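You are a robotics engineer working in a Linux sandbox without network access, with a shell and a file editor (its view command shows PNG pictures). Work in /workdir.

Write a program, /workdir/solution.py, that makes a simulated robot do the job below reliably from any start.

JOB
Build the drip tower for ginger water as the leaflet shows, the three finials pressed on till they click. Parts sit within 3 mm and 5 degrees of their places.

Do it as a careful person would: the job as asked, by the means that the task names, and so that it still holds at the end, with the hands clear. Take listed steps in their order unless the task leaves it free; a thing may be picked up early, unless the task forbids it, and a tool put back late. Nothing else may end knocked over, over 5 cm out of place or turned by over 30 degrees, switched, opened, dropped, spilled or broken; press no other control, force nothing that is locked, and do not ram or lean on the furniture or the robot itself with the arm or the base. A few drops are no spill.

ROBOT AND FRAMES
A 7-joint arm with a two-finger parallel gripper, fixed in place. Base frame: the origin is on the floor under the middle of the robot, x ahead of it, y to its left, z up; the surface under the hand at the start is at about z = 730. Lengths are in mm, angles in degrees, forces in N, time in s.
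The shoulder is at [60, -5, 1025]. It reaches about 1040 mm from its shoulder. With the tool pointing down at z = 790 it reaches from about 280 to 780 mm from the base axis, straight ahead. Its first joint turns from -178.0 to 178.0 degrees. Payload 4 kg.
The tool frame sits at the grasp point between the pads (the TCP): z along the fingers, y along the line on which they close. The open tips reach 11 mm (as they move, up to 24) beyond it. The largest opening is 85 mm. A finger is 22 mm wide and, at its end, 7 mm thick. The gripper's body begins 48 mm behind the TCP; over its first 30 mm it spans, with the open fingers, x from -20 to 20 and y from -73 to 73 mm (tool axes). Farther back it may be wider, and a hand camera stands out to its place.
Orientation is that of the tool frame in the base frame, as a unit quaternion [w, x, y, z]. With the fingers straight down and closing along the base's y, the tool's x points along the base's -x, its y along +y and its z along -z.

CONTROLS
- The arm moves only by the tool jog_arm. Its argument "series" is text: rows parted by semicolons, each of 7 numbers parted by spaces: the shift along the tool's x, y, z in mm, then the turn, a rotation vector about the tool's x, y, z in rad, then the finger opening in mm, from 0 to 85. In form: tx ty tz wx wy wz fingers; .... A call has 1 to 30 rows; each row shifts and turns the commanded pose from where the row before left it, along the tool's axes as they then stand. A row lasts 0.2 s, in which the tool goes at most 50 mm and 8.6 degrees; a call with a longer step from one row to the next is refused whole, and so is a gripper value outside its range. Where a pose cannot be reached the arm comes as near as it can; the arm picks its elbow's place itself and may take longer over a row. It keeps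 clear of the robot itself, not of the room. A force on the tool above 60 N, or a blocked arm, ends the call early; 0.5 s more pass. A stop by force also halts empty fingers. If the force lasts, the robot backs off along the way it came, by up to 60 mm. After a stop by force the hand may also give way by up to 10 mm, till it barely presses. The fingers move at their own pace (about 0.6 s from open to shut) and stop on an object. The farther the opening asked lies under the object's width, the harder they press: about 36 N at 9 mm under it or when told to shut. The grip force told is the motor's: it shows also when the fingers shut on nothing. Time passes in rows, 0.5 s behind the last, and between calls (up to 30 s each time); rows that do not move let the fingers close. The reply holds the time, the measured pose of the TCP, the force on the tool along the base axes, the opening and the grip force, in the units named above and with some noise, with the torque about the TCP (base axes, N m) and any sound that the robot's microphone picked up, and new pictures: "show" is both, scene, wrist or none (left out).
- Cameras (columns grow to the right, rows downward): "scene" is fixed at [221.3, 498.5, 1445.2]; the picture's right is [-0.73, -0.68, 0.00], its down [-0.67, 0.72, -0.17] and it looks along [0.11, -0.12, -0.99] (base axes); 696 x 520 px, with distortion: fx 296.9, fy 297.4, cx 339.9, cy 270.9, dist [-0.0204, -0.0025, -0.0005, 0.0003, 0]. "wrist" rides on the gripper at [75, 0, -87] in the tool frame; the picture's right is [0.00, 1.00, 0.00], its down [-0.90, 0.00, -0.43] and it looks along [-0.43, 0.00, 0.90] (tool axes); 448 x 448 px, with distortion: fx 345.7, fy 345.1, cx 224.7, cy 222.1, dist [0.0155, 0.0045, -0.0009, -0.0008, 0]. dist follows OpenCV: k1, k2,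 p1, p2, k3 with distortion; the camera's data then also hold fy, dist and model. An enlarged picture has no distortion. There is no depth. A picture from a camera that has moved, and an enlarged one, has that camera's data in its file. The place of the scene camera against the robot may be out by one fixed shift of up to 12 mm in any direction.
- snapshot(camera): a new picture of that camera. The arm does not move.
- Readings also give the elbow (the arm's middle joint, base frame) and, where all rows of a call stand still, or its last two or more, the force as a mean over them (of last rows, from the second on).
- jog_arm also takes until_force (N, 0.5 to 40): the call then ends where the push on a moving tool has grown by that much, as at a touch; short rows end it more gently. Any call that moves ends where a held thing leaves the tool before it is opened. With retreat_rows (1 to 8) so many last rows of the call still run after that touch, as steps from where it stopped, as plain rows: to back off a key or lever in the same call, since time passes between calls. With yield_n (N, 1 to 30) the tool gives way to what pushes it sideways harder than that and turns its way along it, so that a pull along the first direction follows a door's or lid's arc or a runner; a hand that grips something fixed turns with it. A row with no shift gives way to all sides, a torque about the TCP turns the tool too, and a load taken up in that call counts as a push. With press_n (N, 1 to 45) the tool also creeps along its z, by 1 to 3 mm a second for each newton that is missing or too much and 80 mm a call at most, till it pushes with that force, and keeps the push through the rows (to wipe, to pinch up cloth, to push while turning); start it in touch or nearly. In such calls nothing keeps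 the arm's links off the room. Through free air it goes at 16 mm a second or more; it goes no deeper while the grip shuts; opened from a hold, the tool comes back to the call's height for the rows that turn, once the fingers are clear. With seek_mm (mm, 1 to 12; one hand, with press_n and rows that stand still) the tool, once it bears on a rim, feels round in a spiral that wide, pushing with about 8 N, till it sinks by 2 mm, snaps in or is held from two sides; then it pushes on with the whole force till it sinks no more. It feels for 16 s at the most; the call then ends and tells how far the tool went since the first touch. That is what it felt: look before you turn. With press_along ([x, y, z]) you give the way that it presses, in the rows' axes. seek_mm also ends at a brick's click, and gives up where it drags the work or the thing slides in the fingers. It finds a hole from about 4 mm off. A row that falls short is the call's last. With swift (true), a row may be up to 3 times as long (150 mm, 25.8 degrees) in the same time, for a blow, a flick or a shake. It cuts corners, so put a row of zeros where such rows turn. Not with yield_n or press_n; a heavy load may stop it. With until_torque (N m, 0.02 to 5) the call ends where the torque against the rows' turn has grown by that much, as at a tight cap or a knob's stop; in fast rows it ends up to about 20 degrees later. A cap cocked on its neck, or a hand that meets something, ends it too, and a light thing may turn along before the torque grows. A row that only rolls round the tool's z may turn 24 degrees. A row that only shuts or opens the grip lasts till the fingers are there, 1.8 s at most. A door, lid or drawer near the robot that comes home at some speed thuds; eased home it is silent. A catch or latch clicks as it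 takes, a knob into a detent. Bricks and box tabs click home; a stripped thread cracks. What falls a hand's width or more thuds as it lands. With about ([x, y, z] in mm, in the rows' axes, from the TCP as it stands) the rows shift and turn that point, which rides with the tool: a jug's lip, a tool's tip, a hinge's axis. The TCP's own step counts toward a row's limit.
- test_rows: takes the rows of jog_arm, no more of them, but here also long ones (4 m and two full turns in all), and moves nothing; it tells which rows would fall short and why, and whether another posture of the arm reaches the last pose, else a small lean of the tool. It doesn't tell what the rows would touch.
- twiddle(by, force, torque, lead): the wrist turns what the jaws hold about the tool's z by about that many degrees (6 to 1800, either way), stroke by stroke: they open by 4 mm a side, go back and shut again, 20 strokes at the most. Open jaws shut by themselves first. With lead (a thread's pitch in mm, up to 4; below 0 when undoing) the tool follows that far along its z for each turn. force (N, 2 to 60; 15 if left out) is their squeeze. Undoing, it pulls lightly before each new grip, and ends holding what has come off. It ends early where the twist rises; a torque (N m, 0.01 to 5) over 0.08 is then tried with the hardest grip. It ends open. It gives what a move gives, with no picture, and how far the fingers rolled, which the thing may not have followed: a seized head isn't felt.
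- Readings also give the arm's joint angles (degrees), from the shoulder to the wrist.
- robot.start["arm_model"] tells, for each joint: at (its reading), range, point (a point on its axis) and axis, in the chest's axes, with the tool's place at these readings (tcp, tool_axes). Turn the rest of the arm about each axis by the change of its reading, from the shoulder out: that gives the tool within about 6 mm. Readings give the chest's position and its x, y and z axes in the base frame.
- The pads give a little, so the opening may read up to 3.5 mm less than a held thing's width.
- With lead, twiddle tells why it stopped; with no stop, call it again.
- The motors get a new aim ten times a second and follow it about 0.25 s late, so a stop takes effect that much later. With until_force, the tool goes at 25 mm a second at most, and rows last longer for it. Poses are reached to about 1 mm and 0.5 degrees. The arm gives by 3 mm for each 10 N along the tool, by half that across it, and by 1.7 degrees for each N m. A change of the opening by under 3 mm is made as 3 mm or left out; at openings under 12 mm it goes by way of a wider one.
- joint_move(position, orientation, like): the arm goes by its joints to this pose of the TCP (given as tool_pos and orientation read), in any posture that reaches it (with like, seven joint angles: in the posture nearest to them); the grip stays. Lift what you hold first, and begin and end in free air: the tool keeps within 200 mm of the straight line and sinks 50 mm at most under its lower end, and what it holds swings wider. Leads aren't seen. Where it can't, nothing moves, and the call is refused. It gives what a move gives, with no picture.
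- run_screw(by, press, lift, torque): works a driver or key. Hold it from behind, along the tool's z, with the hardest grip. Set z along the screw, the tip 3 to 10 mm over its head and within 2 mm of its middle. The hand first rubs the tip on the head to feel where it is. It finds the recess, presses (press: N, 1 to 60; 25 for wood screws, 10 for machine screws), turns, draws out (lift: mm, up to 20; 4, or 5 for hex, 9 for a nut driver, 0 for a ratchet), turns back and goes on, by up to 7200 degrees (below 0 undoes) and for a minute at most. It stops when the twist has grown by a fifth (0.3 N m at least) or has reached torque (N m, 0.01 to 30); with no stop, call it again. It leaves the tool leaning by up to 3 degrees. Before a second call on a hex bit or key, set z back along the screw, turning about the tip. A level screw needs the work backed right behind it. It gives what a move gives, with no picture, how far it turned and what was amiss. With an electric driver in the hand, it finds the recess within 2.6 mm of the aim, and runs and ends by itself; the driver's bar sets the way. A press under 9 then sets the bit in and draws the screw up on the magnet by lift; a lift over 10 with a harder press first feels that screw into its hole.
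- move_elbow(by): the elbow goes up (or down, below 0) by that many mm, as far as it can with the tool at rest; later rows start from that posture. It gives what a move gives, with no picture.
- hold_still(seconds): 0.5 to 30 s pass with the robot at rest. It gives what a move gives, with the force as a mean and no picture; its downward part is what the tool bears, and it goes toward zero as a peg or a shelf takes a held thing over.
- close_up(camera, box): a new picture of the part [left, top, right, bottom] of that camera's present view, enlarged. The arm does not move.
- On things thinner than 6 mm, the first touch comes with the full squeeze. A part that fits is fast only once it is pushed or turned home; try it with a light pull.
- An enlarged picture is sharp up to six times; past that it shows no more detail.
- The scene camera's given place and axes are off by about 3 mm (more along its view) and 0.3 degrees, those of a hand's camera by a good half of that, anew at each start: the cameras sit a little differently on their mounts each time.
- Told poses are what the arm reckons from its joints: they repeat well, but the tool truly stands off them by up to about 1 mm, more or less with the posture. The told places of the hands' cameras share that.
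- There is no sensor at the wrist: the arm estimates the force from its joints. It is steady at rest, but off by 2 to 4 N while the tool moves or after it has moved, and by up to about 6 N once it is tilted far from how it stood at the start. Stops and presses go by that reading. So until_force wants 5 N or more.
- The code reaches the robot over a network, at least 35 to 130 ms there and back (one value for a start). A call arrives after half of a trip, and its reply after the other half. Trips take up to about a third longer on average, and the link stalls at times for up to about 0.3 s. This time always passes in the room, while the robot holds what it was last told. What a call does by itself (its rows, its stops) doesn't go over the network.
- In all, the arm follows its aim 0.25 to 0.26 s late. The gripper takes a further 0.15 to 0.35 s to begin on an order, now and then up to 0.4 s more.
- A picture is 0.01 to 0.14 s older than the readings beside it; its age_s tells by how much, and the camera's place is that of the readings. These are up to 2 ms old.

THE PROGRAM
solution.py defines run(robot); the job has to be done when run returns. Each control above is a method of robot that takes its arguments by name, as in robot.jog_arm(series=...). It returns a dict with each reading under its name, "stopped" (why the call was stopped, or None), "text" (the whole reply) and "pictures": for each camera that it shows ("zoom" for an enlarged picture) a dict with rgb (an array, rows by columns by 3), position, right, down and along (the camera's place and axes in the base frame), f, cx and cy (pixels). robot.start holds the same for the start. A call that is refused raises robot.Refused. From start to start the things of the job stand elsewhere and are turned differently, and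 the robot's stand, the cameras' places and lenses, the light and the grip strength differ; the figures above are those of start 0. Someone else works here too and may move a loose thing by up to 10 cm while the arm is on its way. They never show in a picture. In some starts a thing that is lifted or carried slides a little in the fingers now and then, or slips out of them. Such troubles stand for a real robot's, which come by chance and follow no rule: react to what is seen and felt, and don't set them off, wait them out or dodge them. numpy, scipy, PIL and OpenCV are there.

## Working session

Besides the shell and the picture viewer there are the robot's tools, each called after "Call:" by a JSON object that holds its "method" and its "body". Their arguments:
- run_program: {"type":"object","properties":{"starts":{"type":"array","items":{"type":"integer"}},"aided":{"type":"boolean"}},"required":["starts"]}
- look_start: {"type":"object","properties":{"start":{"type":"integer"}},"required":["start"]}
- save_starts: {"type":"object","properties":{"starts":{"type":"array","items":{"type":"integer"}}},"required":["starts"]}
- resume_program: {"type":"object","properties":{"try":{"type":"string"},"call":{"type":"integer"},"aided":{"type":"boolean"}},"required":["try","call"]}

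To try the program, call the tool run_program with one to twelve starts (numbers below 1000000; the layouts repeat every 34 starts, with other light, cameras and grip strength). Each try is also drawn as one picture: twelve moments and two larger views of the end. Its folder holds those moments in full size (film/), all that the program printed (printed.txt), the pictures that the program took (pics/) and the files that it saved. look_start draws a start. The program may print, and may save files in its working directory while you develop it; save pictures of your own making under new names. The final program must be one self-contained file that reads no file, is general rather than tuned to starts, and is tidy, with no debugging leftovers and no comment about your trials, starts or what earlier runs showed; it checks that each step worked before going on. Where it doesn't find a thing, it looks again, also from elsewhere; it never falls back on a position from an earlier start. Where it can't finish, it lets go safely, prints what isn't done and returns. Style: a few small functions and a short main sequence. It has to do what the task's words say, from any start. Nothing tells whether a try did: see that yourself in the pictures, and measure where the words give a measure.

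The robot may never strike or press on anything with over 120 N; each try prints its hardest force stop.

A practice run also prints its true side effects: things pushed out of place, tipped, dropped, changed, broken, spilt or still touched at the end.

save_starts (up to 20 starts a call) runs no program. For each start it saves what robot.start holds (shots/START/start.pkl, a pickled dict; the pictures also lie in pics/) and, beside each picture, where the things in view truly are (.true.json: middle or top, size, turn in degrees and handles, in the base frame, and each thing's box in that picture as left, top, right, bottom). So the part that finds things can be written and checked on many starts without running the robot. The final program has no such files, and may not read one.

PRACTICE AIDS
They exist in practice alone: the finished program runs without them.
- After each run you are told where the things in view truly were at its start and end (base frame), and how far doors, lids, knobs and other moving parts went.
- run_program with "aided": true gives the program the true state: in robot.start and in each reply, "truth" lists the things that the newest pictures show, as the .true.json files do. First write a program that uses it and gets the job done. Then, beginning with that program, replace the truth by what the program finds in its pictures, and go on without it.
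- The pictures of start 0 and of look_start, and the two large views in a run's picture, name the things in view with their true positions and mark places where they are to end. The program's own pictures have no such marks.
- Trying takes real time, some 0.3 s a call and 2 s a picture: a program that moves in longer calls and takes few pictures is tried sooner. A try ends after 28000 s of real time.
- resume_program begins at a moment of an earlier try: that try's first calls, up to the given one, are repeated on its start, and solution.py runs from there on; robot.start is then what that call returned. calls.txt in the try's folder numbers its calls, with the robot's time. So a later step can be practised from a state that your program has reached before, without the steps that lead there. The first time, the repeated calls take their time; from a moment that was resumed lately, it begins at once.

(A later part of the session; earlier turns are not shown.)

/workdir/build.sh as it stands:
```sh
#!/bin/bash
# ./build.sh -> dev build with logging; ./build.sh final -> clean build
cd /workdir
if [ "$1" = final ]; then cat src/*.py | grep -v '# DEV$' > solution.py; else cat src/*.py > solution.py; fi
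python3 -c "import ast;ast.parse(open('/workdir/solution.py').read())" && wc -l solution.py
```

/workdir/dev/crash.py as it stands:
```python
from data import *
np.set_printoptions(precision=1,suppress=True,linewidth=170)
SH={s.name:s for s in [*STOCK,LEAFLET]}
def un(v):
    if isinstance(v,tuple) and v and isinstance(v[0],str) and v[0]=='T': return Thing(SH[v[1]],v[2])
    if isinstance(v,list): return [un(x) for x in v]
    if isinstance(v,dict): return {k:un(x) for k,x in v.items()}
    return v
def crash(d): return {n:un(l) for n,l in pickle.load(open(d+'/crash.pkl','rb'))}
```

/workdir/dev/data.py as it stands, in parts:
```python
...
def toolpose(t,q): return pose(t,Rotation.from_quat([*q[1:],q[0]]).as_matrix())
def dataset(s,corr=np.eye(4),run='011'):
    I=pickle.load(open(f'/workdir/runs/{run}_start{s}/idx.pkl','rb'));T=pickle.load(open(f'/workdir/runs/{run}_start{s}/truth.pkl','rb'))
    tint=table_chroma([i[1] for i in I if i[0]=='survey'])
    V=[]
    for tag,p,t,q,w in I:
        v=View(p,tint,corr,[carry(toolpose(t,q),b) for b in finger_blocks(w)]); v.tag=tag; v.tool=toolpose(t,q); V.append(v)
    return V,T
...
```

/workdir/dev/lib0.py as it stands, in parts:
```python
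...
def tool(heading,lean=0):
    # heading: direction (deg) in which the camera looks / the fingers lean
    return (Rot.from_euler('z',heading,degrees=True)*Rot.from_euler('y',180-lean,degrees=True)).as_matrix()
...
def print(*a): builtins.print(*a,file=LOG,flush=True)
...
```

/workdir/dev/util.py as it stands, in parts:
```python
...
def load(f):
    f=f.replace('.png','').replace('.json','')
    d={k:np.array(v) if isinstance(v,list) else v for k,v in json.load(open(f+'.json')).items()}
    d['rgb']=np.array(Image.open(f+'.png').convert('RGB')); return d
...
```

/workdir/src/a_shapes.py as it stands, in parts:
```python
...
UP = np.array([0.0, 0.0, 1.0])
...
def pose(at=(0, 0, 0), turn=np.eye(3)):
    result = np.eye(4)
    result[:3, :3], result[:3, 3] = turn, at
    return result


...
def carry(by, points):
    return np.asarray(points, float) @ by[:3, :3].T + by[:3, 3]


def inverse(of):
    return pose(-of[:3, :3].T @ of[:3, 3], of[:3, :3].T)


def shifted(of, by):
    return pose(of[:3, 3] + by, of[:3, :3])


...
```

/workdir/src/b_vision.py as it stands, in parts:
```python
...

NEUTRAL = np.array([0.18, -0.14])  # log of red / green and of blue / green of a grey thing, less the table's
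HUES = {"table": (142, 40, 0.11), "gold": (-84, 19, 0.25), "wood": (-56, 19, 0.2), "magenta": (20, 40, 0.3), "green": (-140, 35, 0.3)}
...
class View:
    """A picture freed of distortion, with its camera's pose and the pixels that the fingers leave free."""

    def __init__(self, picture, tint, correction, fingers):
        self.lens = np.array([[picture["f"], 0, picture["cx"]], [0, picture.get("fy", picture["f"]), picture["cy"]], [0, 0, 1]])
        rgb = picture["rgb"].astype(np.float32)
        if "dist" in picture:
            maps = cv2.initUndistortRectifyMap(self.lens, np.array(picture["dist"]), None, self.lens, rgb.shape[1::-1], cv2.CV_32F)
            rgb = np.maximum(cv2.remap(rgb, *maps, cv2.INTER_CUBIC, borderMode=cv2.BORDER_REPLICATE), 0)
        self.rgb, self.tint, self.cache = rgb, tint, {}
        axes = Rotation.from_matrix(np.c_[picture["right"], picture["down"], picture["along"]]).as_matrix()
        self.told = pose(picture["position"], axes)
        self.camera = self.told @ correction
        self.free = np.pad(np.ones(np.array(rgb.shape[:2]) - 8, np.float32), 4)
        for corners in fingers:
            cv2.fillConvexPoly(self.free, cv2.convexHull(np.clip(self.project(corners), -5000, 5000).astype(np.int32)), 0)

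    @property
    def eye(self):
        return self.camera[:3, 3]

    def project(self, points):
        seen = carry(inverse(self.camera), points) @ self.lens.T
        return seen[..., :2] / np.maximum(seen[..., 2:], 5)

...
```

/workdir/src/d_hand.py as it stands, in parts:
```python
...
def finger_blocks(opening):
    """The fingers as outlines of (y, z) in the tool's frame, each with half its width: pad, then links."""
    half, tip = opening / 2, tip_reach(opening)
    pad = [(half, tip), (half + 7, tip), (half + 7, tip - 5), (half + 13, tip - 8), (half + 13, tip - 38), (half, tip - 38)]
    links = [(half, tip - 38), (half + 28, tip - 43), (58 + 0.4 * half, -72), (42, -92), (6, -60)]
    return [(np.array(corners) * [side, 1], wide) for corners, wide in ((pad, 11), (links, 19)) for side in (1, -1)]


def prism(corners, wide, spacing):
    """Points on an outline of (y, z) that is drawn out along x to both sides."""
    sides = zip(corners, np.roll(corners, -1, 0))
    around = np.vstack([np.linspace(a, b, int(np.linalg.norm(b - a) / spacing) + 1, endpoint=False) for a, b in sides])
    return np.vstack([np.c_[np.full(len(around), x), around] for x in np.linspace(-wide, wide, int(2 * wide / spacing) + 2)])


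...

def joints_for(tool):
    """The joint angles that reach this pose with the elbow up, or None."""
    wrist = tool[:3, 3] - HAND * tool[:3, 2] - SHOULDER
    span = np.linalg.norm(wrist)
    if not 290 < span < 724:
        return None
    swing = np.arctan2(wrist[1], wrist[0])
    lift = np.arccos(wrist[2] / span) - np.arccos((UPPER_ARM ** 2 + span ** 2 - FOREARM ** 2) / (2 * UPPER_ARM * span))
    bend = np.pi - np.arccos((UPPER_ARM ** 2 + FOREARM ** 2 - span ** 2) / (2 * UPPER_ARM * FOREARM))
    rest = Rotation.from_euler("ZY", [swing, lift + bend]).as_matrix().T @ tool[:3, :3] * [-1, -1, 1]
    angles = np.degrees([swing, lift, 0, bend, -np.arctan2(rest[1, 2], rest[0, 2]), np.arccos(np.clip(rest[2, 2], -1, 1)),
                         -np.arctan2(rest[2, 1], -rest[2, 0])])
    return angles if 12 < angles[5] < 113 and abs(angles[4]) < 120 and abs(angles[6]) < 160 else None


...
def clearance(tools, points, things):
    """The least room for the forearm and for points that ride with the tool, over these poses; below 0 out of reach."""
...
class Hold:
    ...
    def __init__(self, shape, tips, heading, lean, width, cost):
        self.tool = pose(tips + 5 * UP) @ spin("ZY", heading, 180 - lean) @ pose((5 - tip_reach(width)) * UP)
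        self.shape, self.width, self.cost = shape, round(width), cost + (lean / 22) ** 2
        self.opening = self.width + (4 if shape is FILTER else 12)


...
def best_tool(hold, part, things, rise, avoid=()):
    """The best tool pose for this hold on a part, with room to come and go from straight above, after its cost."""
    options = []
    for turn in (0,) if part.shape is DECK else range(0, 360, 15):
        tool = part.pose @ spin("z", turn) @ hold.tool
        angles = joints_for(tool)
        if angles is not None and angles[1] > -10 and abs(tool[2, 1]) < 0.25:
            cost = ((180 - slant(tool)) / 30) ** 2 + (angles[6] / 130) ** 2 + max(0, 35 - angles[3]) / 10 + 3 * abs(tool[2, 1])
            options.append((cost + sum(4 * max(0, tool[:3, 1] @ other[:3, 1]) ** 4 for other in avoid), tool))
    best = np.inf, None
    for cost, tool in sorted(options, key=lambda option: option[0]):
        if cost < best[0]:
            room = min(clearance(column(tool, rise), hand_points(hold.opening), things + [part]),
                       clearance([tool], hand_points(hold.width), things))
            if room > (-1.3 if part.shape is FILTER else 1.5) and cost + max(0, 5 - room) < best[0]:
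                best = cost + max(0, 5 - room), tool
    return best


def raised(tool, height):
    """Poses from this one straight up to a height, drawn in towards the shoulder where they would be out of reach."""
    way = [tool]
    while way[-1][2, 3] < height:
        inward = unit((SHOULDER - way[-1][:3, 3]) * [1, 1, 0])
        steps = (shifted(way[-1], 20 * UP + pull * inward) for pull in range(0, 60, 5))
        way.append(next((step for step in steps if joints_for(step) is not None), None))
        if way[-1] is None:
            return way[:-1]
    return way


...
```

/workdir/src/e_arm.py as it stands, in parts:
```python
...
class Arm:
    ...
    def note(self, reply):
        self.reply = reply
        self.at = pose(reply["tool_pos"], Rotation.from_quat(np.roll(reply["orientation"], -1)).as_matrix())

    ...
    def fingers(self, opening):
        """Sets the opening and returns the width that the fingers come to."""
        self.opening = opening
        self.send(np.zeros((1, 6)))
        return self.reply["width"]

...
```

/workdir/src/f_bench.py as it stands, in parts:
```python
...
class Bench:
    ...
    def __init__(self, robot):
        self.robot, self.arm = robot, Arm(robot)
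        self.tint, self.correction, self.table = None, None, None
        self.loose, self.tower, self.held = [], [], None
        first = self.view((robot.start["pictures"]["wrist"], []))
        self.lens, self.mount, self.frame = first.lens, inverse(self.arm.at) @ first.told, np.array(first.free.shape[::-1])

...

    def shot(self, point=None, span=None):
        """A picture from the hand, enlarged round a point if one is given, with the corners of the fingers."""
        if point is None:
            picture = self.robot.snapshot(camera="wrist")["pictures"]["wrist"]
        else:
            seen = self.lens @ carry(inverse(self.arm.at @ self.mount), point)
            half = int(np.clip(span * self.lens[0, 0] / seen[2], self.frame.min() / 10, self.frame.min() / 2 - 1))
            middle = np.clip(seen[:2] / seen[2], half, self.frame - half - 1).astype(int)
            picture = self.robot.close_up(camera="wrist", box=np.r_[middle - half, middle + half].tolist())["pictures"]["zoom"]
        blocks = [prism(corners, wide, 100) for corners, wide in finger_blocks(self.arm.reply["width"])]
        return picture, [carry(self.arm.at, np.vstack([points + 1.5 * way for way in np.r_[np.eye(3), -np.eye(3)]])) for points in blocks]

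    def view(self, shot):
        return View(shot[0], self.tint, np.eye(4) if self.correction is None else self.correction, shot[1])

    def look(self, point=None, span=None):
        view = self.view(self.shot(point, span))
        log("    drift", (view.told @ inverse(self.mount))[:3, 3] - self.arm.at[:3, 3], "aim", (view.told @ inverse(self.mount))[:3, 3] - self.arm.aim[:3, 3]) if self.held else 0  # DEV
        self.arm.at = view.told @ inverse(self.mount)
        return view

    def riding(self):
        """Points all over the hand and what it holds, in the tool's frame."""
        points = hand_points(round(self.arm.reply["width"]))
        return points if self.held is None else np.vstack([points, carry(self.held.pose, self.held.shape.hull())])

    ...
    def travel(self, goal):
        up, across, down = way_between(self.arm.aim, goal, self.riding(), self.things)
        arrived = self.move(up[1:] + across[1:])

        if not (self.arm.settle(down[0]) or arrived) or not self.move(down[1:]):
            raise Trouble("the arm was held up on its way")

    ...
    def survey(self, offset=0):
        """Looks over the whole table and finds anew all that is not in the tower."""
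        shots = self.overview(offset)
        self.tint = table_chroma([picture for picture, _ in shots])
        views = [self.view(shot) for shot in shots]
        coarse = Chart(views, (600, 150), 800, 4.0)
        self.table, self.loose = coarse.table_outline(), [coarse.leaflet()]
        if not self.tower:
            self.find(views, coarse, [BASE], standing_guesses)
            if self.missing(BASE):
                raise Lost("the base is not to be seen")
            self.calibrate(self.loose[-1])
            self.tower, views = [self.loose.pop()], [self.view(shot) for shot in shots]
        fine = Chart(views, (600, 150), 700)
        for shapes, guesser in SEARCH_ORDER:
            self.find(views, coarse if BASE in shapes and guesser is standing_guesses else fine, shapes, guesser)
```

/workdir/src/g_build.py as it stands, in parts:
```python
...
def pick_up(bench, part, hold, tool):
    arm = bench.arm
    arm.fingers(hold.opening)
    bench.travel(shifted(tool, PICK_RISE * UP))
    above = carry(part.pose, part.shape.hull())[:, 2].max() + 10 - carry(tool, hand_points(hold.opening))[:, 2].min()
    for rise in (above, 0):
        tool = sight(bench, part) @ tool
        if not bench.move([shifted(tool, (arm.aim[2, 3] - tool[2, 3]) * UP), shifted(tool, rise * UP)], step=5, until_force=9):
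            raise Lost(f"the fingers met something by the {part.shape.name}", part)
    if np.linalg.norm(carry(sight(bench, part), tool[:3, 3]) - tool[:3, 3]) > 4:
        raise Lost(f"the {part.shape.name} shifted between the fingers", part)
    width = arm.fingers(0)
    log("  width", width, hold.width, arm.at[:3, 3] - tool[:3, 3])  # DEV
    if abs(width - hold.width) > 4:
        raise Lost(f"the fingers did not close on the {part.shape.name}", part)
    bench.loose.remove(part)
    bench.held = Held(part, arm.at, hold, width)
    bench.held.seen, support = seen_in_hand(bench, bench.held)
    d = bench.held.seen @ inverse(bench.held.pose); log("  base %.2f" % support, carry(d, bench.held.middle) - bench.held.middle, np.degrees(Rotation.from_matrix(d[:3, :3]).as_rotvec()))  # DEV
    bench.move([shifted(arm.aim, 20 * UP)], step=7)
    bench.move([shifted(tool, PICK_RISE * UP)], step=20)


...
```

```bash
cd /workdir && python3 - <<'E'
import re
def sub(f,a,b):
    s=open(f).read(); assert a in s,(f,a); open(f,'w').write(s.replace(a,b,1))
sub('src/b_vision.py','''    def __init__(self, picture, tint, correction, fingers):
''','''    def __init__(self, picture, tool, opening, tint, correction):
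''')
sub('src/b_vision.py','''pose(picture["position"], axes)''','''pose(carry(tool, CAMERA), axes)''')
sub('src/b_vision.py','''        for corners in fingers:
            cv2.fillConvexPoly(self.free, cv2.convexHull(np.clip(self.project(corners), -5000, 5000).astype(np.int32)), 0)
''','''        for corners, wide in finger_blocks(opening):
            block = prism(corners, wide, 100)[:, None] + 1.5 * np.r_[np.eye(3), -np.eye(3)]
            pixels = np.clip(self.project(carry(tool, block.reshape(-1, 3))), -5000, 5000)
            cv2.fillConvexPoly(self.free, cv2.convexHull(pixels.astype(np.int32)), 0)
''')
sub('src/b_vision.py','''NEUTRAL = np''','''CAMERA = np.array([75.0, 0.0, -87.0])  # in the tool's frame
NEUTRAL = np''')
sub('src/f_bench.py','''        self.tint, self.correction, self.table = None, None, None''','''        self.tint, self.correction, self.table = None, np.eye(4), None''')
sub('src/f_bench.py','''self.view((robot.start["pictures"]["wrist"], []))''','''self.view((robot.start["pictures"]["wrist"], self.arm.at, 85))''')
s=open('src/f_bench.py').read()
a=s.index('    def shot('); b=s.index('    def riding(')
s=s[:a]+'''    def shot(self, point=None, span=None):
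        """A picture from the hand, enlarged round a point if one is given, with the tool's pose and opening."""
        if point is None:
            reply = self.robot.snapshot(camera="wrist")
        else:
            seen = self.lens @ carry(inverse(self.arm.at @ self.mount), point)
            half = int(np.clip(span * self.lens[0, 0] / seen[2], self.frame.min() / 10, self.frame.min() / 2 - 1))
            middle = np.clip(seen[:2] / seen[2], half, self.frame - half - 1).astype(int)
            reply = self.robot.close_up(camera="wrist", box=np.r_[middle - half, middle + half].tolist())
        self.arm.note(reply)
        return reply["pictures"]["wrist" if point is None else "zoom"], self.arm.at, reply["width"]

    def view(self, shot):
        return View(*shot, self.tint, self.correction)

    def look(self, point=None, span=None):
        return self.view(self.shot(point, span))

'''+s[b:]
s=s.replace("[picture for picture, _ in shots]","[shot[0] for shot in shots]")
s=s.replace('''across[1:])

        if not''','''across[1:])
        if not''')
open('src/f_bench.py','w').write(s)
sub('src/d_hand.py','-1.3 if','-2.5 if')
sub('dev/data.py','View(p,tint,corr,[carry(toolpose(t,q),b) for b in finger_blocks(w)])','View(p,toolpose(t,q),w,tint,corr)')
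E
./build.sh
```

```text
1200 solution.py
```

Call:
{"method": "run_program", "body": {"starts": [5]}}

```text
start 5: the program crashed; ended at 10 s after 3 calls; force stops 0; side effects: none; picture: runs/018_start5/film.png
truly, at the start (base frame, mm): tower base middle [536.0, 329.0, 741.0], turned 131.0 degrees; pale post middle [176.0, 514.0, 811.0], turned -47.0 degrees; dark post middle [222.0, 556.0, 814.0], turned -47.0 degrees; pale post middle [211.0, 477.0, 811.0], turned -47.0 degrees; dark post middle [256.0, 520.0, 814.0], turned -47.0 degrees; pale post middle [245.0, 441.0, 811.0], turned -47.0 degrees; dark post middle [290.0, 484.0, 814.0], turned -47.0 degrees; tower deck middle [273.0, 714.0, 746.0], turned 172.0 degrees; tower deck middle [418.0, 545.0, 748.0], turned -40.0 degrees; ginger basket middle [714.0, 95.0, 747.0], turned 38.0 degrees; cumin basket middle [803.0, -49.0, 743.0], turned 127.0 degrees; lemon peel basket middle [763.0, 335.0, 743.0], turned -4.0 degrees; carafe middle [381.0, 267.0, 761.0], turned 77.0 degrees; drip funnel middle [283.0, 395.0, 764.0], turned -47.0 degrees; filter disc middle [684.0, -52.0, 738.0], turned 122.0 degrees; drip valve middle [339.0, 447.0, 760.0], turned -47.0 degrees
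truly, at the end (base frame, mm): tower base middle [536.0, 329.0, 741.0], turned 131.0 degrees; pale post middle [176.0, 514.0, 811.0], turned -47.0 degrees; dark post middle [222.0, 556.0, 814.0], turned -47.0 degrees; pale post middle [211.0, 477.0, 811.0], turned -47.0 degrees; dark post middle [256.0, 520.0, 814.0], turned -47.0 degrees; pale post middle [245.0, 441.0, 811.0], turned -47.0 degrees; dark post middle [290.0, 484.0, 814.0], turned -47.0 degrees; tower deck middle [273.0, 714.0, 746.0], turned 172.0 degrees; tower deck middle [418.0, 545.0, 748.0], turned -40.0 degrees; ginger basket middle [714.0, 95.0, 747.0], turned 38.0 degrees; cumin basket middle [803.0, -49.0, 743.0], turned 127.0 degrees; lemon peel basket middle [763.0, 335.0, 743.0], turned -4.0 degrees; carafe middle [381.0, 267.0, 761.0], turned 77.0 degrees; drip funnel middle [283.0, 395.0, 764.0], turned -47.0 degrees; filter disc middle [684.0, -52.0, 738.0], turned 122.0 degrees; drip valve middle [339.0, 447.0, 760.0], turned -47.0 degrees
Traceback (most recent call last):
  File "solution.py", line 1190, in run
    try: run0(robot)  # DEV
         ~~~~^^^^^^^
  File "solution.py", line 1173, in run
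    bench.survey()
    ~~~~~~~~~~~~^^
  File "solution.py", line 1012, in survey
    shots = self.overview(offset)
  File "solution.py", line 961, in overview
    shots.append(self.shot())
                 ~~~~~~~~~^^
  File "solution.py", line 909, in shot
    self.arm.note(reply)
    ~~~~~~~~~~~~~^^^^^^^
  File "solution.py", line 816, in note
    self.at = pose(reply["tool_pos"], Rotation.from_quat(np.roll(reply["orientation"], -1)).as_matrix())
                   ~~~~~^^^^^^^^^^^^
KeyError: 'tool_pos'
```

```bash
cd /workdir && python3 - <<'E'
def sub(f,a,b):
    s=open(f).read(); assert a in s,(f,a); open(f,'w').write(s.replace(a,b,1))
sub('src/b_vision.py','''picture, tool, opening, tint, correction):
''','''picture, tool, opening, tint, offset, correction):
''')
sub('src/b_vision.py','''pose(carry(tool, CAMERA), axes)''','''pose(picture["position"] - offset, axes)''')
sub('src/f_bench.py','''        self.tint, self.correction, self.table = None, np.eye(4), None
''','''        self.tint, self.correction, self.table = None, np.eye(4), None
        self.offsets = []  # of the camera's told place from where the tool's readings put it
''')
sub('src/f_bench.py','''self.view((robot.start["pictures"]["wrist"], self.arm.at, 85))''','''self.view(self.noted(robot.start["pictures"]["wrist"]))''')
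s=open('src/f_bench.py').read()
a=s.index('    def shot('); b=s.index('    def look(')
s=s[:a]+'''    def noted(self, picture):
        self.offsets.append(picture["position"] - carry(self.arm.at, CAMERA))
        return picture, self.arm.at, self.arm.reply["width"]

    def shot(self, point=None, span=None):
        """A picture from the hand, enlarged round a point if one is given, with the tool's pose and opening."""
        if point is None:
            return self.noted(self.robot.snapshot(camera="wrist")["pictures"]["wrist"])
        seen = self.lens @ carry(inverse(self.arm.at @ self.mount), point)
        half = int(np.clip(span * self.lens[0, 0] / seen[2], self.frame.min() / 10, self.frame.min() / 2 - 1))
        middle = np.clip(seen[:2] / seen[2], half, self.frame - half - 1).astype(int)
        return self.noted(self.robot.close_up(camera="wrist", box=np.r_[middle - half, middle + half].tolist())["pictures"]["zoom"])

    def view(self, shot):
        return View(*shot, self.tint, np.median(self.offsets, axis=0), self.correction)

'''+s[b:]
open('src/f_bench.py','w').write(s)
sub('dev/data.py','w,tint,corr)','w,tint,off,corr)')
sub('dev/data.py','    V=[]\n','    V=[]; off=np.median([p["position"]-carry(toolpose(t,q),CAMERA) for _,p,t,q,w in I],0)\n')
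E
./build.sh
```

```text
1202 solution.py
```

Call:
{"method": "run_program", "body": {"starts": [5]}}

```text
start 5: the program crashed; ended at 420 s after 227 calls; force stops 0; side effects: none; picture: runs/019_start5/film.png
truly, at the start (base frame, mm): tower base middle [536.0, 329.0, 741.0], turned 131.0 degrees; pale post middle [176.0, 514.0, 811.0], turned -47.0 degrees; dark post middle [222.0, 556.0, 814.0], turned -47.0 degrees; pale post middle [211.0, 477.0, 811.0], turned -47.0 degrees; dark post middle [256.0, 520.0, 814.0], turned -47.0 degrees; pale post middle [245.0, 441.0, 811.0], turned -47.0 degrees; dark post middle [290.0, 484.0, 814.0], turned -47.0 degrees; tower deck middle [273.0, 714.0, 746.0], turned 172.0 degrees; tower deck middle [418.0, 545.0, 748.0], turned -40.0 degrees; ginger basket middle [714.0, 95.0, 747.0], turned 38.0 degrees; cumin basket middle [803.0, -49.0, 743.0], turned 127.0 degrees; lemon peel basket middle [763.0, 335.0, 743.0], turned -4.0 degrees; carafe middle [381.0, 267.0, 761.0], turned 77.0 degrees; drip funnel middle [283.0, 395.0, 764.0], turned -47.0 degrees; filter disc middle [684.0, -52.0, 738.0], turned 122.0 degrees; drip valve middle [339.0, 447.0, 760.0], turned -47.0 degrees
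truly, at the end (base frame, mm): tower base middle [536.0, 329.0, 741.0], turned 131.0 degrees; pale post middle [502.0, 299.0, 799.0], turned 174.0 degrees; dark post middle [222.0, 556.0, 814.0], turned -47.0 degrees; pale post middle [605.0, 318.0, 800.0], turned 159.0 degrees; dark post middle [256.0, 520.0, 814.0], turned -47.0 degrees; pale post middle [537.0, 398.0, 800.0], turned 173.0 degrees; dark post middle [290.0, 484.0, 814.0], turned -47.0 degrees; tower deck middle [273.0, 714.0, 746.0], turned 172.0 degrees; tower deck middle [537.0, 328.0, 843.0], turned 131.0 degrees; lemon peel basket middle [763.0, 335.0, 743.0], turned -4.0 degrees; drip funnel middle [548.0, 338.0, 849.0], turned 175.0 degrees; filter disc middle [548.0, 337.0, 862.0], turned -17.0 degrees; drip valve middle [339.0, 447.0, 760.0], turned -47.0 degrees; water tank middle [604.0, 119.0, 766.0], turned -109.0 degrees; tank lid middle [767.0, 172.0, 744.0], turned -70.0 degrees; finial middle [513.0, 183.0, 741.0], turned 138.0 degrees
Traceback (most recent call last):
  File "solution.py", line 1192, in run
    try: run0(robot)  # DEV
         ~~~~^^^^^^^
  File "solution.py", line 1182, in run
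    pick_up(bench, part, hold, pick)
    ~~~~~~~^^^^^^^^^^^^^^^^^^^^^^^^^
  File "solution.py", line 1092, in pick_up
    bench.travel(shifted(tool, PICK_RISE * UP))
    ~~~~~~~~~~~~^^^^^^^^^^^^^^^^^^^^^^^^^^^^^^^
  File "solution.py", line 934, in travel
    up, across, down = way_between(self.arm.aim, goal, self.riding(), self.things)
                       ~~~~~~~~~~~^^^^^^^^^^^^^^^^^^^^^^^^^^^^^^^^^^^^^^^^^^^^^^^^
  File "solution.py", line 800, in way_between
    raise Trouble("there is no clear way for the hand")
<run_path>.Trouble: there is no clear way for the hand
```

```bash
cd /workdir && tail -n +2 runs/019_start5/log.txt | cut -c1-150 | grep -v sight; cd dev; cat > t7.py <<'E'
from crash import *
C=crash(sorted(glob.glob('../runs/*_start5'))[-1])['way_between']
print(joints_for(C['start']),joints_for(C['goal']),C['start'],C['goal'],[w[0] for w in C['ways']])
for t in C['things']: print(t.shape.name,round(clearance(C['up']+C['down'],C['points'],[t])),round(clearance(C['across'],C['points'],[t])),end='|')
E
python3 t7.py
```

```text
calibrate [ 0.3  0.4 -3.6 -0.   0.  -0.1 -1.1 -0.2  0. ] cost 4.3 5
found deck 0.82 [417. 546. 744.] t0| deck 0.78 [273. 714. 740.] t7| rack 0.72 [259. 476. 730.] t0|
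found lid 0.75 [767. 173. 730.] t0| finial 0.69 [513. 184. 730.] t0| finial 0.68 [470. 205. 730.] t0| pale post 0.68 [176. 514. 750.] t0| pale post 0.
  inspected carafe 0.45 [380.9 267.4 761. ] [('tank', np.float64(0.27)), ('carafe', np.float64(0.64))]
  inspected tank 0.38 [603.9 119.5 767. ] [('tank', np.float64(0.48)), ('carafe', np.float64(0.35))]
found carafe 0.64 [381. 267. 730.] t0| tank 0.48 [603. 119. 730.] t0|
found
== carafe 123.2
plan cost 0.0 ('slant 0 0 w 58', array([-0. ,  0. , 47.4]))
  width 56.0 58 [-0.   0.6 -0.3]
  base 0.65 [ 1.  -0.  -1.5] [ 0.  0. -0.]
  hold 0.64 [0.1 0.1 0.2] [-0.  0. -0.] foot [0.1 0.1 0.2]
  tower 0.51 [-0.1 -0.8  0. ] -0.18
  over [0.2 0.5 7. ] [0.3, -0.5, 0.4]
  in [-0.   0.3  0. ] [0.4, -1.0, 1.5] None False
  placed 0.55 [ 0.2 -0.3 -0.1] t1.7
== pale post 161.6
plan cost 0.0 ('slant 0 0 w 18', array([-0. ,  0. , 93.9]))
  width 17.6 18 [-0.1  0.6  0.4]
  base 0.76 [ 0.8  0.1 -0.4] [-0.1  0.4  0. ]
  hold 0.74 [ 0.2 -0.4  0.2] [ 0. -0. -0.] foot [ 0.2 -0.4  0.2]
  tower 0.47 [-0.6 -0.6 -0. ] -0.12
  over [ 0.3  1.1 16.8] [-0.3, -0.3, 0.3]
  in [0.1 1.5 0. ] [0.1, -0.8, 4.2] None False
  placed 0.79 [ 0.4  1.7 -0. ] t0.3
== pale post 207.2
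plan cost 0.0 ('slant 0 0 w 18', array([-0. ,  0. , 93.9]))
  width 17.6 18 [ 0.  -0.1  0.3]
  base 0.74 [ 0.6 -0.2 -0.4] [ 0.2  0.4 -0. ]
  hold 0.69 [-0.2 -0.   0.1] [-0. -0.  0.] foot [-0.2  0.   0.1]
  tower 0.70 [ 0.3  1.5 -0. ] 0.25
  over [ 0.9 -0.3 16.8] [0.0, -1.1, 0.5]
  in [0.6 0.5 0.2] [-1.6, -1.8, 3.3] None False
  placed 0.78 [0.8 0.3 1.2] t0.1
== pale post 249.6
plan cost 0.0 ('slant 0 0 w 18', array([-0. ,  0. , 93.9]))
  width 18.0 18 [ 0.4 -0.4 -0.2]
  base 0.72 [ 0.7 -0.1 -0.9] [ 0.4  0.2 -0. ]
  hold 0.78 [-0.8  0.   0.9] [-0.   0.1  0. ] foot [-0.8  0.   0.9]
  SLID
  tower 0.63 [-0.3 -0.1 -0. ] -0.08
  over [-0.8 -0.1 16.9] [0.4, -0.5, 1.0]
  in [-0.1  0.1 -0.5] [0.5, 0.2, 3.7] None False
  placed 0.79 [0.3 0.6 0.2] t0.2
== deck 289.5
plan cost 2.2 ('slant 0 0 w 60', array([-0. , 29.1, 20.5]))
  width 59.2 60 [ 0.   0.1 -0.1]
  base 0.80 [-0.2 -0.2 -0. ] [-0.  -0.  -0.3]
  hold 0.77 [ 0.6 -0.4 -0.2] [-0.  -0.3 -0. ] foot [ 0.6 -0.4 -0.2]
  over [ 0.4 -0.3 26.6] [-0.5, -0.5, -1.5]
  in [ 1.  -0.   1.2] [0.6, -1.7, 6.4] None False
  placed 0.71 [1.4 0.4 0.6] t0.0
== funnel 335.1
plan cost 0.0 ('slant 0 0 w 54', array([-0. ,  0. , 55.3]))
  width 53.6 54 [ 0.3 -0.5  0.2]
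  base 0.68 [ 2.1  0.1 -2.5] [-0. -0. -0.]
  hold 0.74 [-0.1  0.2 -0.1] [0.1 0.  0. ] foot [-0.1  0.1 -0.1]
  tower 0.49 [ 0.8 -0.4  0. ] 0.46
  over [ 0.1 -0.3 30.2] [0.9, 0.1, 0.0]
  in [0.1 0.1 0.1] [1.3, -0.7, 3.7] None False
  placed 0.74 [ 0.8 -1.4  3.7] t0.2
== filter disc 376.5
plan cost 9.3 ('slant 0 0 w 13', array([-0.,  0., 34.]))
  width 12.8 13 [-0.3  0.2  0. ]
  base 0.83 [ 1.6 -0.2 -3. ] [ 0.  -1.2  0. ]
  hold 0.81 [0.1 0.2 0.2] [ 0.  -0.2  0. ] foot [0.1 0.2 0.2]
  tower 0.42 [ 0.3 -0.4  0. ] -0.09
  over [-0.4  0.4 27.1] [0.8, -0.1, 0.0]
  in [-0.2  0.4  0. ] [0.5, -1.9, 2.7] None False
  placed 0.81 [-0.7 -0.5  3.5] t1.5
== ginger basket 418.7
plan cost 0.0 ('slant 0 0 w 54', array([-0. ,  0. , 38.3]))
None [ 8.4 57.7  0.  45.6 -0.  76.7  6.6] [[ -0.8  -0.7   0.  548.4]
 [ -0.7   0.8   0.  337.7]
 [ -0.    0.   -1.  955.5]
 [  0.    0.    0.    1. ]] [[  1.    0.3   0.  714.6]
 [  0.3  -1.    0.   96.3]
 [  0.   -0.   -1.  868.3]
 [  0.    0.    0.    1. ]] []Traceback (most recent call last):
  File "/workdir/dev/t7.py", line 4, in <module>
    for t in C['things']: print(t.shape.name,round(clearance(C['up']+C['down'],C['points'],[t])),round(clearance(C['across'],C['points'],[t])),end='|')
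                                                                                                                 ~^^^^^^^^^^
KeyError: 'across'
```

```bash
cd /workdir && python3 - <<'E'
import pickle
st=pickle.load(open('shots/5/start.pkl','rb'))
print(st['arm_model'])
E
```

```text
{'at': [-22.19, 37.54, -54.57, 83.02, 30.87, 75.27, 145.44], 'range': [[-175.0, 175.0], [-126.0, 126.0], [-175.0, 175.0], [2.0, 145.0], [-175.0, 175.0], [-117.0, 117.0], [-175.0, 175.0]], 'point': [[60.0, 0.0, -128.4], [58.0, -5.0, 0.0], [174.3, -59.3, 166.8], [290.5, -102.7, 336.8], [454.1, 16.6, 287.0], [538.4, 74.8, 260.0], [538.3, 75.0, 92.6]], 'axis': [[0.0, 0.0, 1.0], [0.3777, 0.9259, 0.0], [-0.5642, 0.2301, -0.7929], [-0.3793, 0.7808, 0.4965], [-0.7965, -0.5486, 0.2542], [-0.5671, 0.8236, 0.0003], [0.0001, -0.0003, 1.0]], 'slides': [False, False, False, False, False, False, False], 'tcp': [538.3, 75.1, -49.5], 'tool_axes': [[-1.0, 0.0001, 0.0001], [0.0001, 1.0, 0.0003], [-0.0001, 0.0003, -1.0]]}
```

```bash
cd /workdir && cat > dev/ed.py <<'E'
def sub(f,a,b):
    f='/workdir/src/'+f; s=open(f).read(); assert a in s,(f,a); open(f,'w').write(s.replace(a,b,1))
def between(f,a,b,new):
    f='/workdir/src/'+f; s=open(f).read(); i=s.index(a); j=s.index(b,i) if b else len(s); open(f,'w').write(s[:i]+new+s[j:])
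E
cd dev; python3 - <<'E'
from ed import *
sub('d_hand.py','''def joints_for(tool):
    """The joint angles that reach this pose with the elbow up, or None."""''','''def joints_for(tool, spare=0):
    """The joint angles that reach this pose with the elbow up, or None; spare keeps them further from their limits."""''')
sub('d_hand.py','290 < span < 724','290 < span < 729 - 1.5 * spare')
sub('d_hand.py','12 < angles[5] < 113 and abs(angles[4]) < 120 and abs(angles[6]) < 160','12 < angles[5] < 116 - spare and abs(angles[4]) < 120 and abs(angles[6]) < 172 - 4 * spare')
sub('d_hand.py','''        angles = joints_for(tool)
        if angles is not None and angles[1] > -10 and abs(tool[2, 1]) < 0.25:''','''        angles, above = joints_for(tool, 3), joints_for(shifted(tool, rise * UP), 3)
        if angles is not None and above is not None and angles[1] > -10 and abs(tool[2, 1]) < 0.25:''')
sub('d_hand.py','if joints_for(step) is not None','if joints_for(step, 2) is not None')
sub('g_build.py','''    arm = bench.arm
    arm.fingers(hold.opening)
''','''    arm, part.pose = bench.arm, tool @ inverse(hold.tool)
    arm.fingers(hold.opening)
''')
E
cd ..; ./build.sh; grep -n "" runs/019_start5/calls.txt | tail -5
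```

```text
1202 solution.py
223:223 415.3 s jog_arm
224:224 416.5 s jog_arm
225:225 418.7 s jog_arm
226:226 418.9 s close_up
227:227 420.3 s jog_arm
```

Call:
{"method": "run_program", "body": {"starts": [5]}}

```text
start 5: the program crashed; ended at 1130 s after 677 calls; force stops 0; side effects: drip finial1 on the floor; drip finial2 on the floor; drip finial0 is still touched; picture: runs/020_start5/film.png
truly, at the start (base frame, mm): tower base middle [536.0, 329.0, 741.0], turned 131.0 degrees; pale post middle [176.0, 514.0, 811.0], turned -47.0 degrees; dark post middle [222.0, 556.0, 814.0], turned -47.0 degrees; pale post middle [211.0, 477.0, 811.0], turned -47.0 degrees; dark post middle [256.0, 520.0, 814.0], turned -47.0 degrees; pale post middle [245.0, 441.0, 811.0], turned -47.0 degrees; dark post middle [290.0, 484.0, 814.0], turned -47.0 degrees; tower deck middle [273.0, 714.0, 746.0], turned 172.0 degrees; tower deck middle [418.0, 545.0, 748.0], turned -40.0 degrees; ginger basket middle [714.0, 95.0, 747.0], turned 38.0 degrees; cumin basket middle [803.0, -49.0, 743.0], turned 127.0 degrees; lemon peel basket middle [763.0, 335.0, 743.0], turned -4.0 degrees; carafe middle [381.0, 267.0, 761.0], turned 77.0 degrees; drip funnel middle [283.0, 395.0, 764.0], turned -47.0 degrees; filter disc middle [684.0, -52.0, 738.0], turned 122.0 degrees; drip valve middle [339.0, 447.0, 760.0], turned -47.0 degrees
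truly, at the end (base frame, mm): finial middle [560.0, 663.0, 958.0], turned 125.0 degrees; leaflet middle [706.0, 615.0, 863.0], turned -44.0 degrees; shelf rest middle [351.0, 594.0, 736.0], turned -40.0 degrees; lid middle [382.0, 948.0, 837.0], turned -33.0 degrees; tea tin middle [382.0, 948.0, 786.0], turned -33.0 degrees; parts holder middle [259.0, 475.0, 747.0], turned -47.0 degrees
Traceback (most recent call last):
  File "solution.py", line 1192, in run
    try: run0(robot)  # DEV
         ~~~~^^^^^^^
  File "solution.py", line 1181, in run
    part, hold, pick, tool = plan_transfer(bench, [thing for thing in bench.loose if thing.shape is shape], seat, ())
    ^^^^^^^^^^^^^^^^^^^^^^
TypeError: cannot unpack non-iterable NoneType object
```

```bash
cd /workdir && sed -n '/== ginger/,$p' runs/020_start5/log.txt | cut -c1-260
```

```text
== ginger basket 368.9
plan cost 0.0 ('slant 0 0 w 54', array([-0. ,  0. , 38.3]))
  sight 0.57 [-1.2 -1.6  0. ] t0.0
  sight 0.48 [ 0.6 -0.6  0. ] t0.0
  sight 0.48 [-0.1  0.2  0. ] t0.0
  width 52.7 54 [0.  0.5 0.1]
  base 0.83 [ 1.8 -0.2 -2.5] [ 0.1 -0.   0. ]
  hold 0.84 [-0.3  0.4 -0. ] [-0. -0. -0.] foot [-0.3  0.4 -0. ]
  tower 0.42 [-0.4 -0.1  0. ] 0.00
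  over [0.6 0.1 8.9] [0.0, -0.7, 0.4]
  in [ 0.1 -0.   0. ] [0.7, -0.4, 3.6] None False
  placed 0.80 [1.  0.8 3. ] t0.4
== cumin basket 400.9
plan cost 0.7 ('slant 8 8 w 54', array([ 2.1,  0. , 34.1]))
  sight 0.52 [-0.9 -1.8  0. ] t0.0
  sight 0.48 [-0.8  0.3  0. ] t0.0
  sight 0.49 [0.  0.4 0. ] t0.0
  width 54.0 54 [-0.   0.5  0.2]
  base 0.83 [ 2.3 -0.2 -2.3] [0.  0.2 0. ]
  hold 0.84 [-0.   0.5 -0.2] [ 0.  -0.1  0. ] foot [-0.1  0.5 -0.2]
  tower 0.49 [ 0.3  0.1 -0. ] -0.10
  over [0.2 0.4 8.3] [-1.0, -0.5, 0.5]
  in [-0.2 -0.1 -0.2] [0.6, -1.0, 2.0] None False
  placed 0.82 [2.1 1.4 3.5] t0.1
== lemon peel basket 435.6
plan cost 1.5 ('slant 16 16 w 54', array([ 4.2,  0. , 33.7]))
  sight 0.47 [-2.5 -2.1  0. ] t0.0
  sight 0.37 [ 0.3 -0.   0. ] t0.0
  sight 0.42 [ 0.8 -0.6 -0. ] t0.0
  width 54.0 54 [ 0.6  1.  -0.1]
  base 0.77 [ 1.5  0.1 -2.7] [0.  0.3 0. ]
  hold 0.77 [-0.4  0.  -0.2] [ 0.  -0.2  0. ] foot [-0.4 -0.  -0.2]
  tower 0.51 [-0.7 -0.2 -0. ] 0.34
  over [-0.2  0.2  9.1] [-0.2, -0.6, 1.6]
  in [-0.   0.3 -0.4] [0.9, -0.1, 2.2] None False
  placed 0.75 [0.7 0.3 4. ] t0.1
== dark post 467.0
plan cost 0.0 ('slant 0 0 w 18', array([ -0. ,   0. , 114.9]))
  sight 0.76 [ 0.2 -1.2 -0. ] t0.0
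  sight 0.74 [ 0.  0. -0.] t0.0
  sight 0.71 [ 0.1 -0.9  0. ] t0.0
  width 17.6 18 [0.1 0.5 0.2]
  base 0.58 [-1.2  0.4 -0.8] [ 0.2 -1.7  0. ]
  hold 0.60 [ 0.9 -0.1 -2. ] [ 0.1 -0.2  0. ] foot [ 0.7 -0.2 -2. ]
  SLID
  tower 0.36 [-0.3  0.  -0. ] -0.42
  over [ 0.5  0.4 14.5] [0.8, -0.6, -0.9]
  in [0.2 0.7 1.6] [-0.3, -0.4, 6.3] None False
  placed 0.80 [ 0.6  0.1 -0.9] t0.3
== dark post 501.5
plan cost 0.0 ('slant 0 0 w 18', array([ -0. ,   0. , 114.9]))
  sight 0.75 [-0.  -0.8 -0. ] t0.0
  sight 0.73 [ 0.2 -0.4 -0. ] t0.0
  sight 0.72 [-0.3 -0.9  0. ] t0.0
  width 17.6 18 [0.  0.  0.5]
  base 0.59 [-1.2 -0.  -0.6] [-0.  -1.7  0. ]
  hold 0.58 [-0.2 -0.3 -0.6] [ 0.3 -0.5  0. ] foot [-0.7 -0.7 -0.6]
  SLID
  tower 0.37 [ 0.8  0.3 -0. ] -0.31
  over [ 0.1  0.3 14.5] [1.2, -2.1, 0.0]
  move False [606.1 318.4 976.5] stopped in row 7: the force on the tool changed by as much as was asked; the commanded pose now lies on the row's line, as far along as the tool got [1.3, -1.9, 0.7] 17.6 533.5
  in [ 0.3 -0.  12.8] [1.3, -1.9, 0.7] stopped in row 7: the force on the tool changed by as much as was asked; the commanded pose now lies on the row's line, as far along as the tool got False
  placed 0.20 [-1.3  0.6 -0.4] t1.1
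== dark post 537.2
plan cost 0.0 ('slant 0 0 w 18', array([ -0. ,   0. , 114.9]))
  sight 0.77 [-0.3 -0.6 -0. ] t0.0
  sight 0.75 [-0.1 -0.3 -0. ] t0.0
  sight 0.65 [-0.9 -1.7  0. ] t0.0
  width 18.0 18 [0.5 0.2 0.3]
  base 0.57 [-0.4 -0.  -1.2] [ 0.1 -1.8  0. ]
  hold 0.62 [ 0.1  0.4 -1.1] [-0.1 -0.5 -0. ] foot [-0.6  0.5 -1.1]
  SLID
  tower 0.44 [-1.8  0.2 -0. ] 1.04
  over [ 0.3  0.3 14.4] [1.0, -0.6, -0.3]
  move False [539.4 400.3 976.1] stopped in row 6: the force on the tool changed by as much as was asked; the commanded pose now lies on the row's line, as far along as the tool got [1.0, -0.8, -0.3] 18.0 566.6
  in [ 1.1  1.2 13. ] [1.0, -0.8, -0.3] stopped in row 6: the force on the tool changed by as much as was asked; the commanded pose now lies on the row's line, as far along as the tool got False
  placed 0.70 [-0.7 -0.4 -0.7] t0.4
== deck 570.1
plan cost 3.9 ('slant 11 12 w 52', array([ 40. , -11.8,  23.8]))
  sight 0.76 [ 0.3 -0.  -0. ] t6.2
  sight 0.76 [-0.3 -0.1  0.4] t6.8
  sight 0.70 [ 0.2 -0.1  0.3] t7.1
  width 51.7 52 [-0.8  1.3 -0.4]
  base 0.60 [ 1.1 -0.3  0.6] [ 0.2  0.8 -0.5]
  hold 0.49 [ 1.  -0.  -2.1] [ 0.  -0.5 -0. ] foot [ 1.  -0.  -2.1]
  SLID
  over [ 0.5  0.5 26.6] [1.1, 0.0, -0.7]
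  move False [520.  369.5 995.3] None [0.0, -0.8, 8.3] 51.7 604.9
  in [0.8 1.1 5. ] [0.0, -0.8, 8.3] None False
  move False [ 519.6  368.4 1059.2] None [0.4, -1.7, 0.5] 64.4 609.2
  placed 0.07 [ 1.  -1.1  0.3] t1.1
== finial 609.2
plan cost 0.4 ('slant 0 0 w 21', array([-0. ,  0. , 30.9]))
  sight 0.60 [-1.1 -1.2  0. ] t0.0
  sight 0.55 [-0.5 -0.1  0. ] t0.0
  sight 0.58 [0.3 0.1 0. ] t0.0
  width 20.9 21 [-0.2  0.4  0.4]
  base 0.63 [ 1.3  0.1 -2.1] [ 0.  1. -0.]
  hold 0.64 [ 0.1 -0.  -0.9] [ 0.  -0.4 -0. ] foot [ 0.1 -0.  -0.9]
  tower 0.06 [0.3 0.8 0. ] -0.05
TROUBLE the tower is not where it was
found rack 0.88 [259. 476. 730.] t0|
  inspected finial 0.22 [252.4 280.8 741. ] [('finial', np.float64(0.01))]
found lid 0.77 [767. 173. 730.] t0| finial 0.68 [469. 205. 730.] t0| finial 0.67 [513. 184. 730.] t0| valve 0.64 [338. 447. 736.] t0| ring 0.52 [672. 248. 730.] t0|
  inspected tank 0.41 [603.6 119.5 767. ] [('tank', np.float64(0.49))]
found tank 0.49 [603. 119. 730.] t0|
  inspected finial 0.40 [820.9 531.2 740.4] [('finial', np.float64(0.02))]
  inspected finial 0.22 [342.3 195.5 740.3] [('finial', np.float64(0.01))]
found
plan cost 0.5 ('slant 0 0 w 21', array([-0. ,  0. , 30.9]))
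  sight 0.61 [-0.7 -0.6  0. ] t0.0
  sight 0.55 [-0.3 -0.1  0. ] t0.0
  sight 0.55 [-0.2 -0.   0. ] t0.0
  width 20.9 21 [ 0.1 -0.3  0. ]
  base 0.56 [ 1.   0.1 -1.6] [-0.   0.9 -0. ]
  hold 0.64 [ 0.8 -0.  -1.4] [-0.  -0.3  0. ] foot [ 0.8 -0.  -1.4]
  SLID
  tower 0.07 [0.1 1.  0. ] -0.01
TROUBLE the tower is not where it was
found rack 0.89 [259. 476. 730.] t0|
  inspected ring 0.45 [671.9 248.4 739. ] [('ring', np.float64(0.49)), ('lid', np.float64(0.03))]
  inspected finial 0.21 [250.7 277.  741. ] [('finial', np.float64(0.01))]
found lid 0.78 [767. 173. 730.] t0| finial 0.69 [513. 184. 730.] t0| valve 0.64 [338. 447. 736.] t0| ring 0.49 [670. 248. 730.] t0|
  inspected tank 0.40 [603.6 119.3 767. ] [('tank', np.float64(0.49))]
found tank 0.49 [603. 118. 730.] t0|
  inspected finial 0.41 [820.9 531.  740.4] [('finial', np.float64(0.01))]
  inspected finial 0.26 [620.  744.3 740.2] [('finial', np.float64(0.05))]
  inspected finial 0.22 [341.6 191.7 740.3] [('finial', np.float64(0.02))]
found
plan cost 0.7 ('slant 8 8 w 21', array([ 2.6,  0. , 30.7]))
  sight 0.61 [-0.5 -0.7  0. ] t0.0
  sight 0.56 [-0.5  0.1  0. ] t0.0
  sight 0.51 [ 0.1 -0.1  0. ] t0.0
  width 20.9 21 [-0.3 -0.1  0.1]
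  base 0.66 [ 2.1  0.1 -3.7] [0.  0.6 0. ]
  hold 0.68 [ 0.3  0.1 -0.5] [ 0.  -0.2  0. ] foot [ 0.3  0.1 -0.5]
  tower 0.05 [-0.3 -0.1 -0. ] -0.08
TROUBLE the tower is not where it was
found rack 0.88 [259. 476. 730.] t0|
  inspected ring 0.46 [671.8 248.6 739. ] [('ring', np.float64(0.47)), ('lid', np.float64(0.03))]
  inspected finial 0.20 [237.  289.4 741. ] [('finial', np.float64(0.01)), ('valve', np.float64(0.01))]
found lid 0.78 [767. 173. 730.] t0| valve 0.65 [338. 447. 736.] t0| ring 0.47 [671. 247. 730.] t0|
  inspected tank 0.41 [603.5 119.5 767. ] [('tank', np.float64(0.49))]
found tank 0.49 [603. 119. 730.] t0|
  inspected finial 0.40 [820.8 531.1 740.4] [('finial', np.float64(0.01))]
  inspected finial 0.24 [620.1 744.3 740.2] [('finial', np.float64(0.04))]
found
== finial 1129.7
plan cost inf None
```

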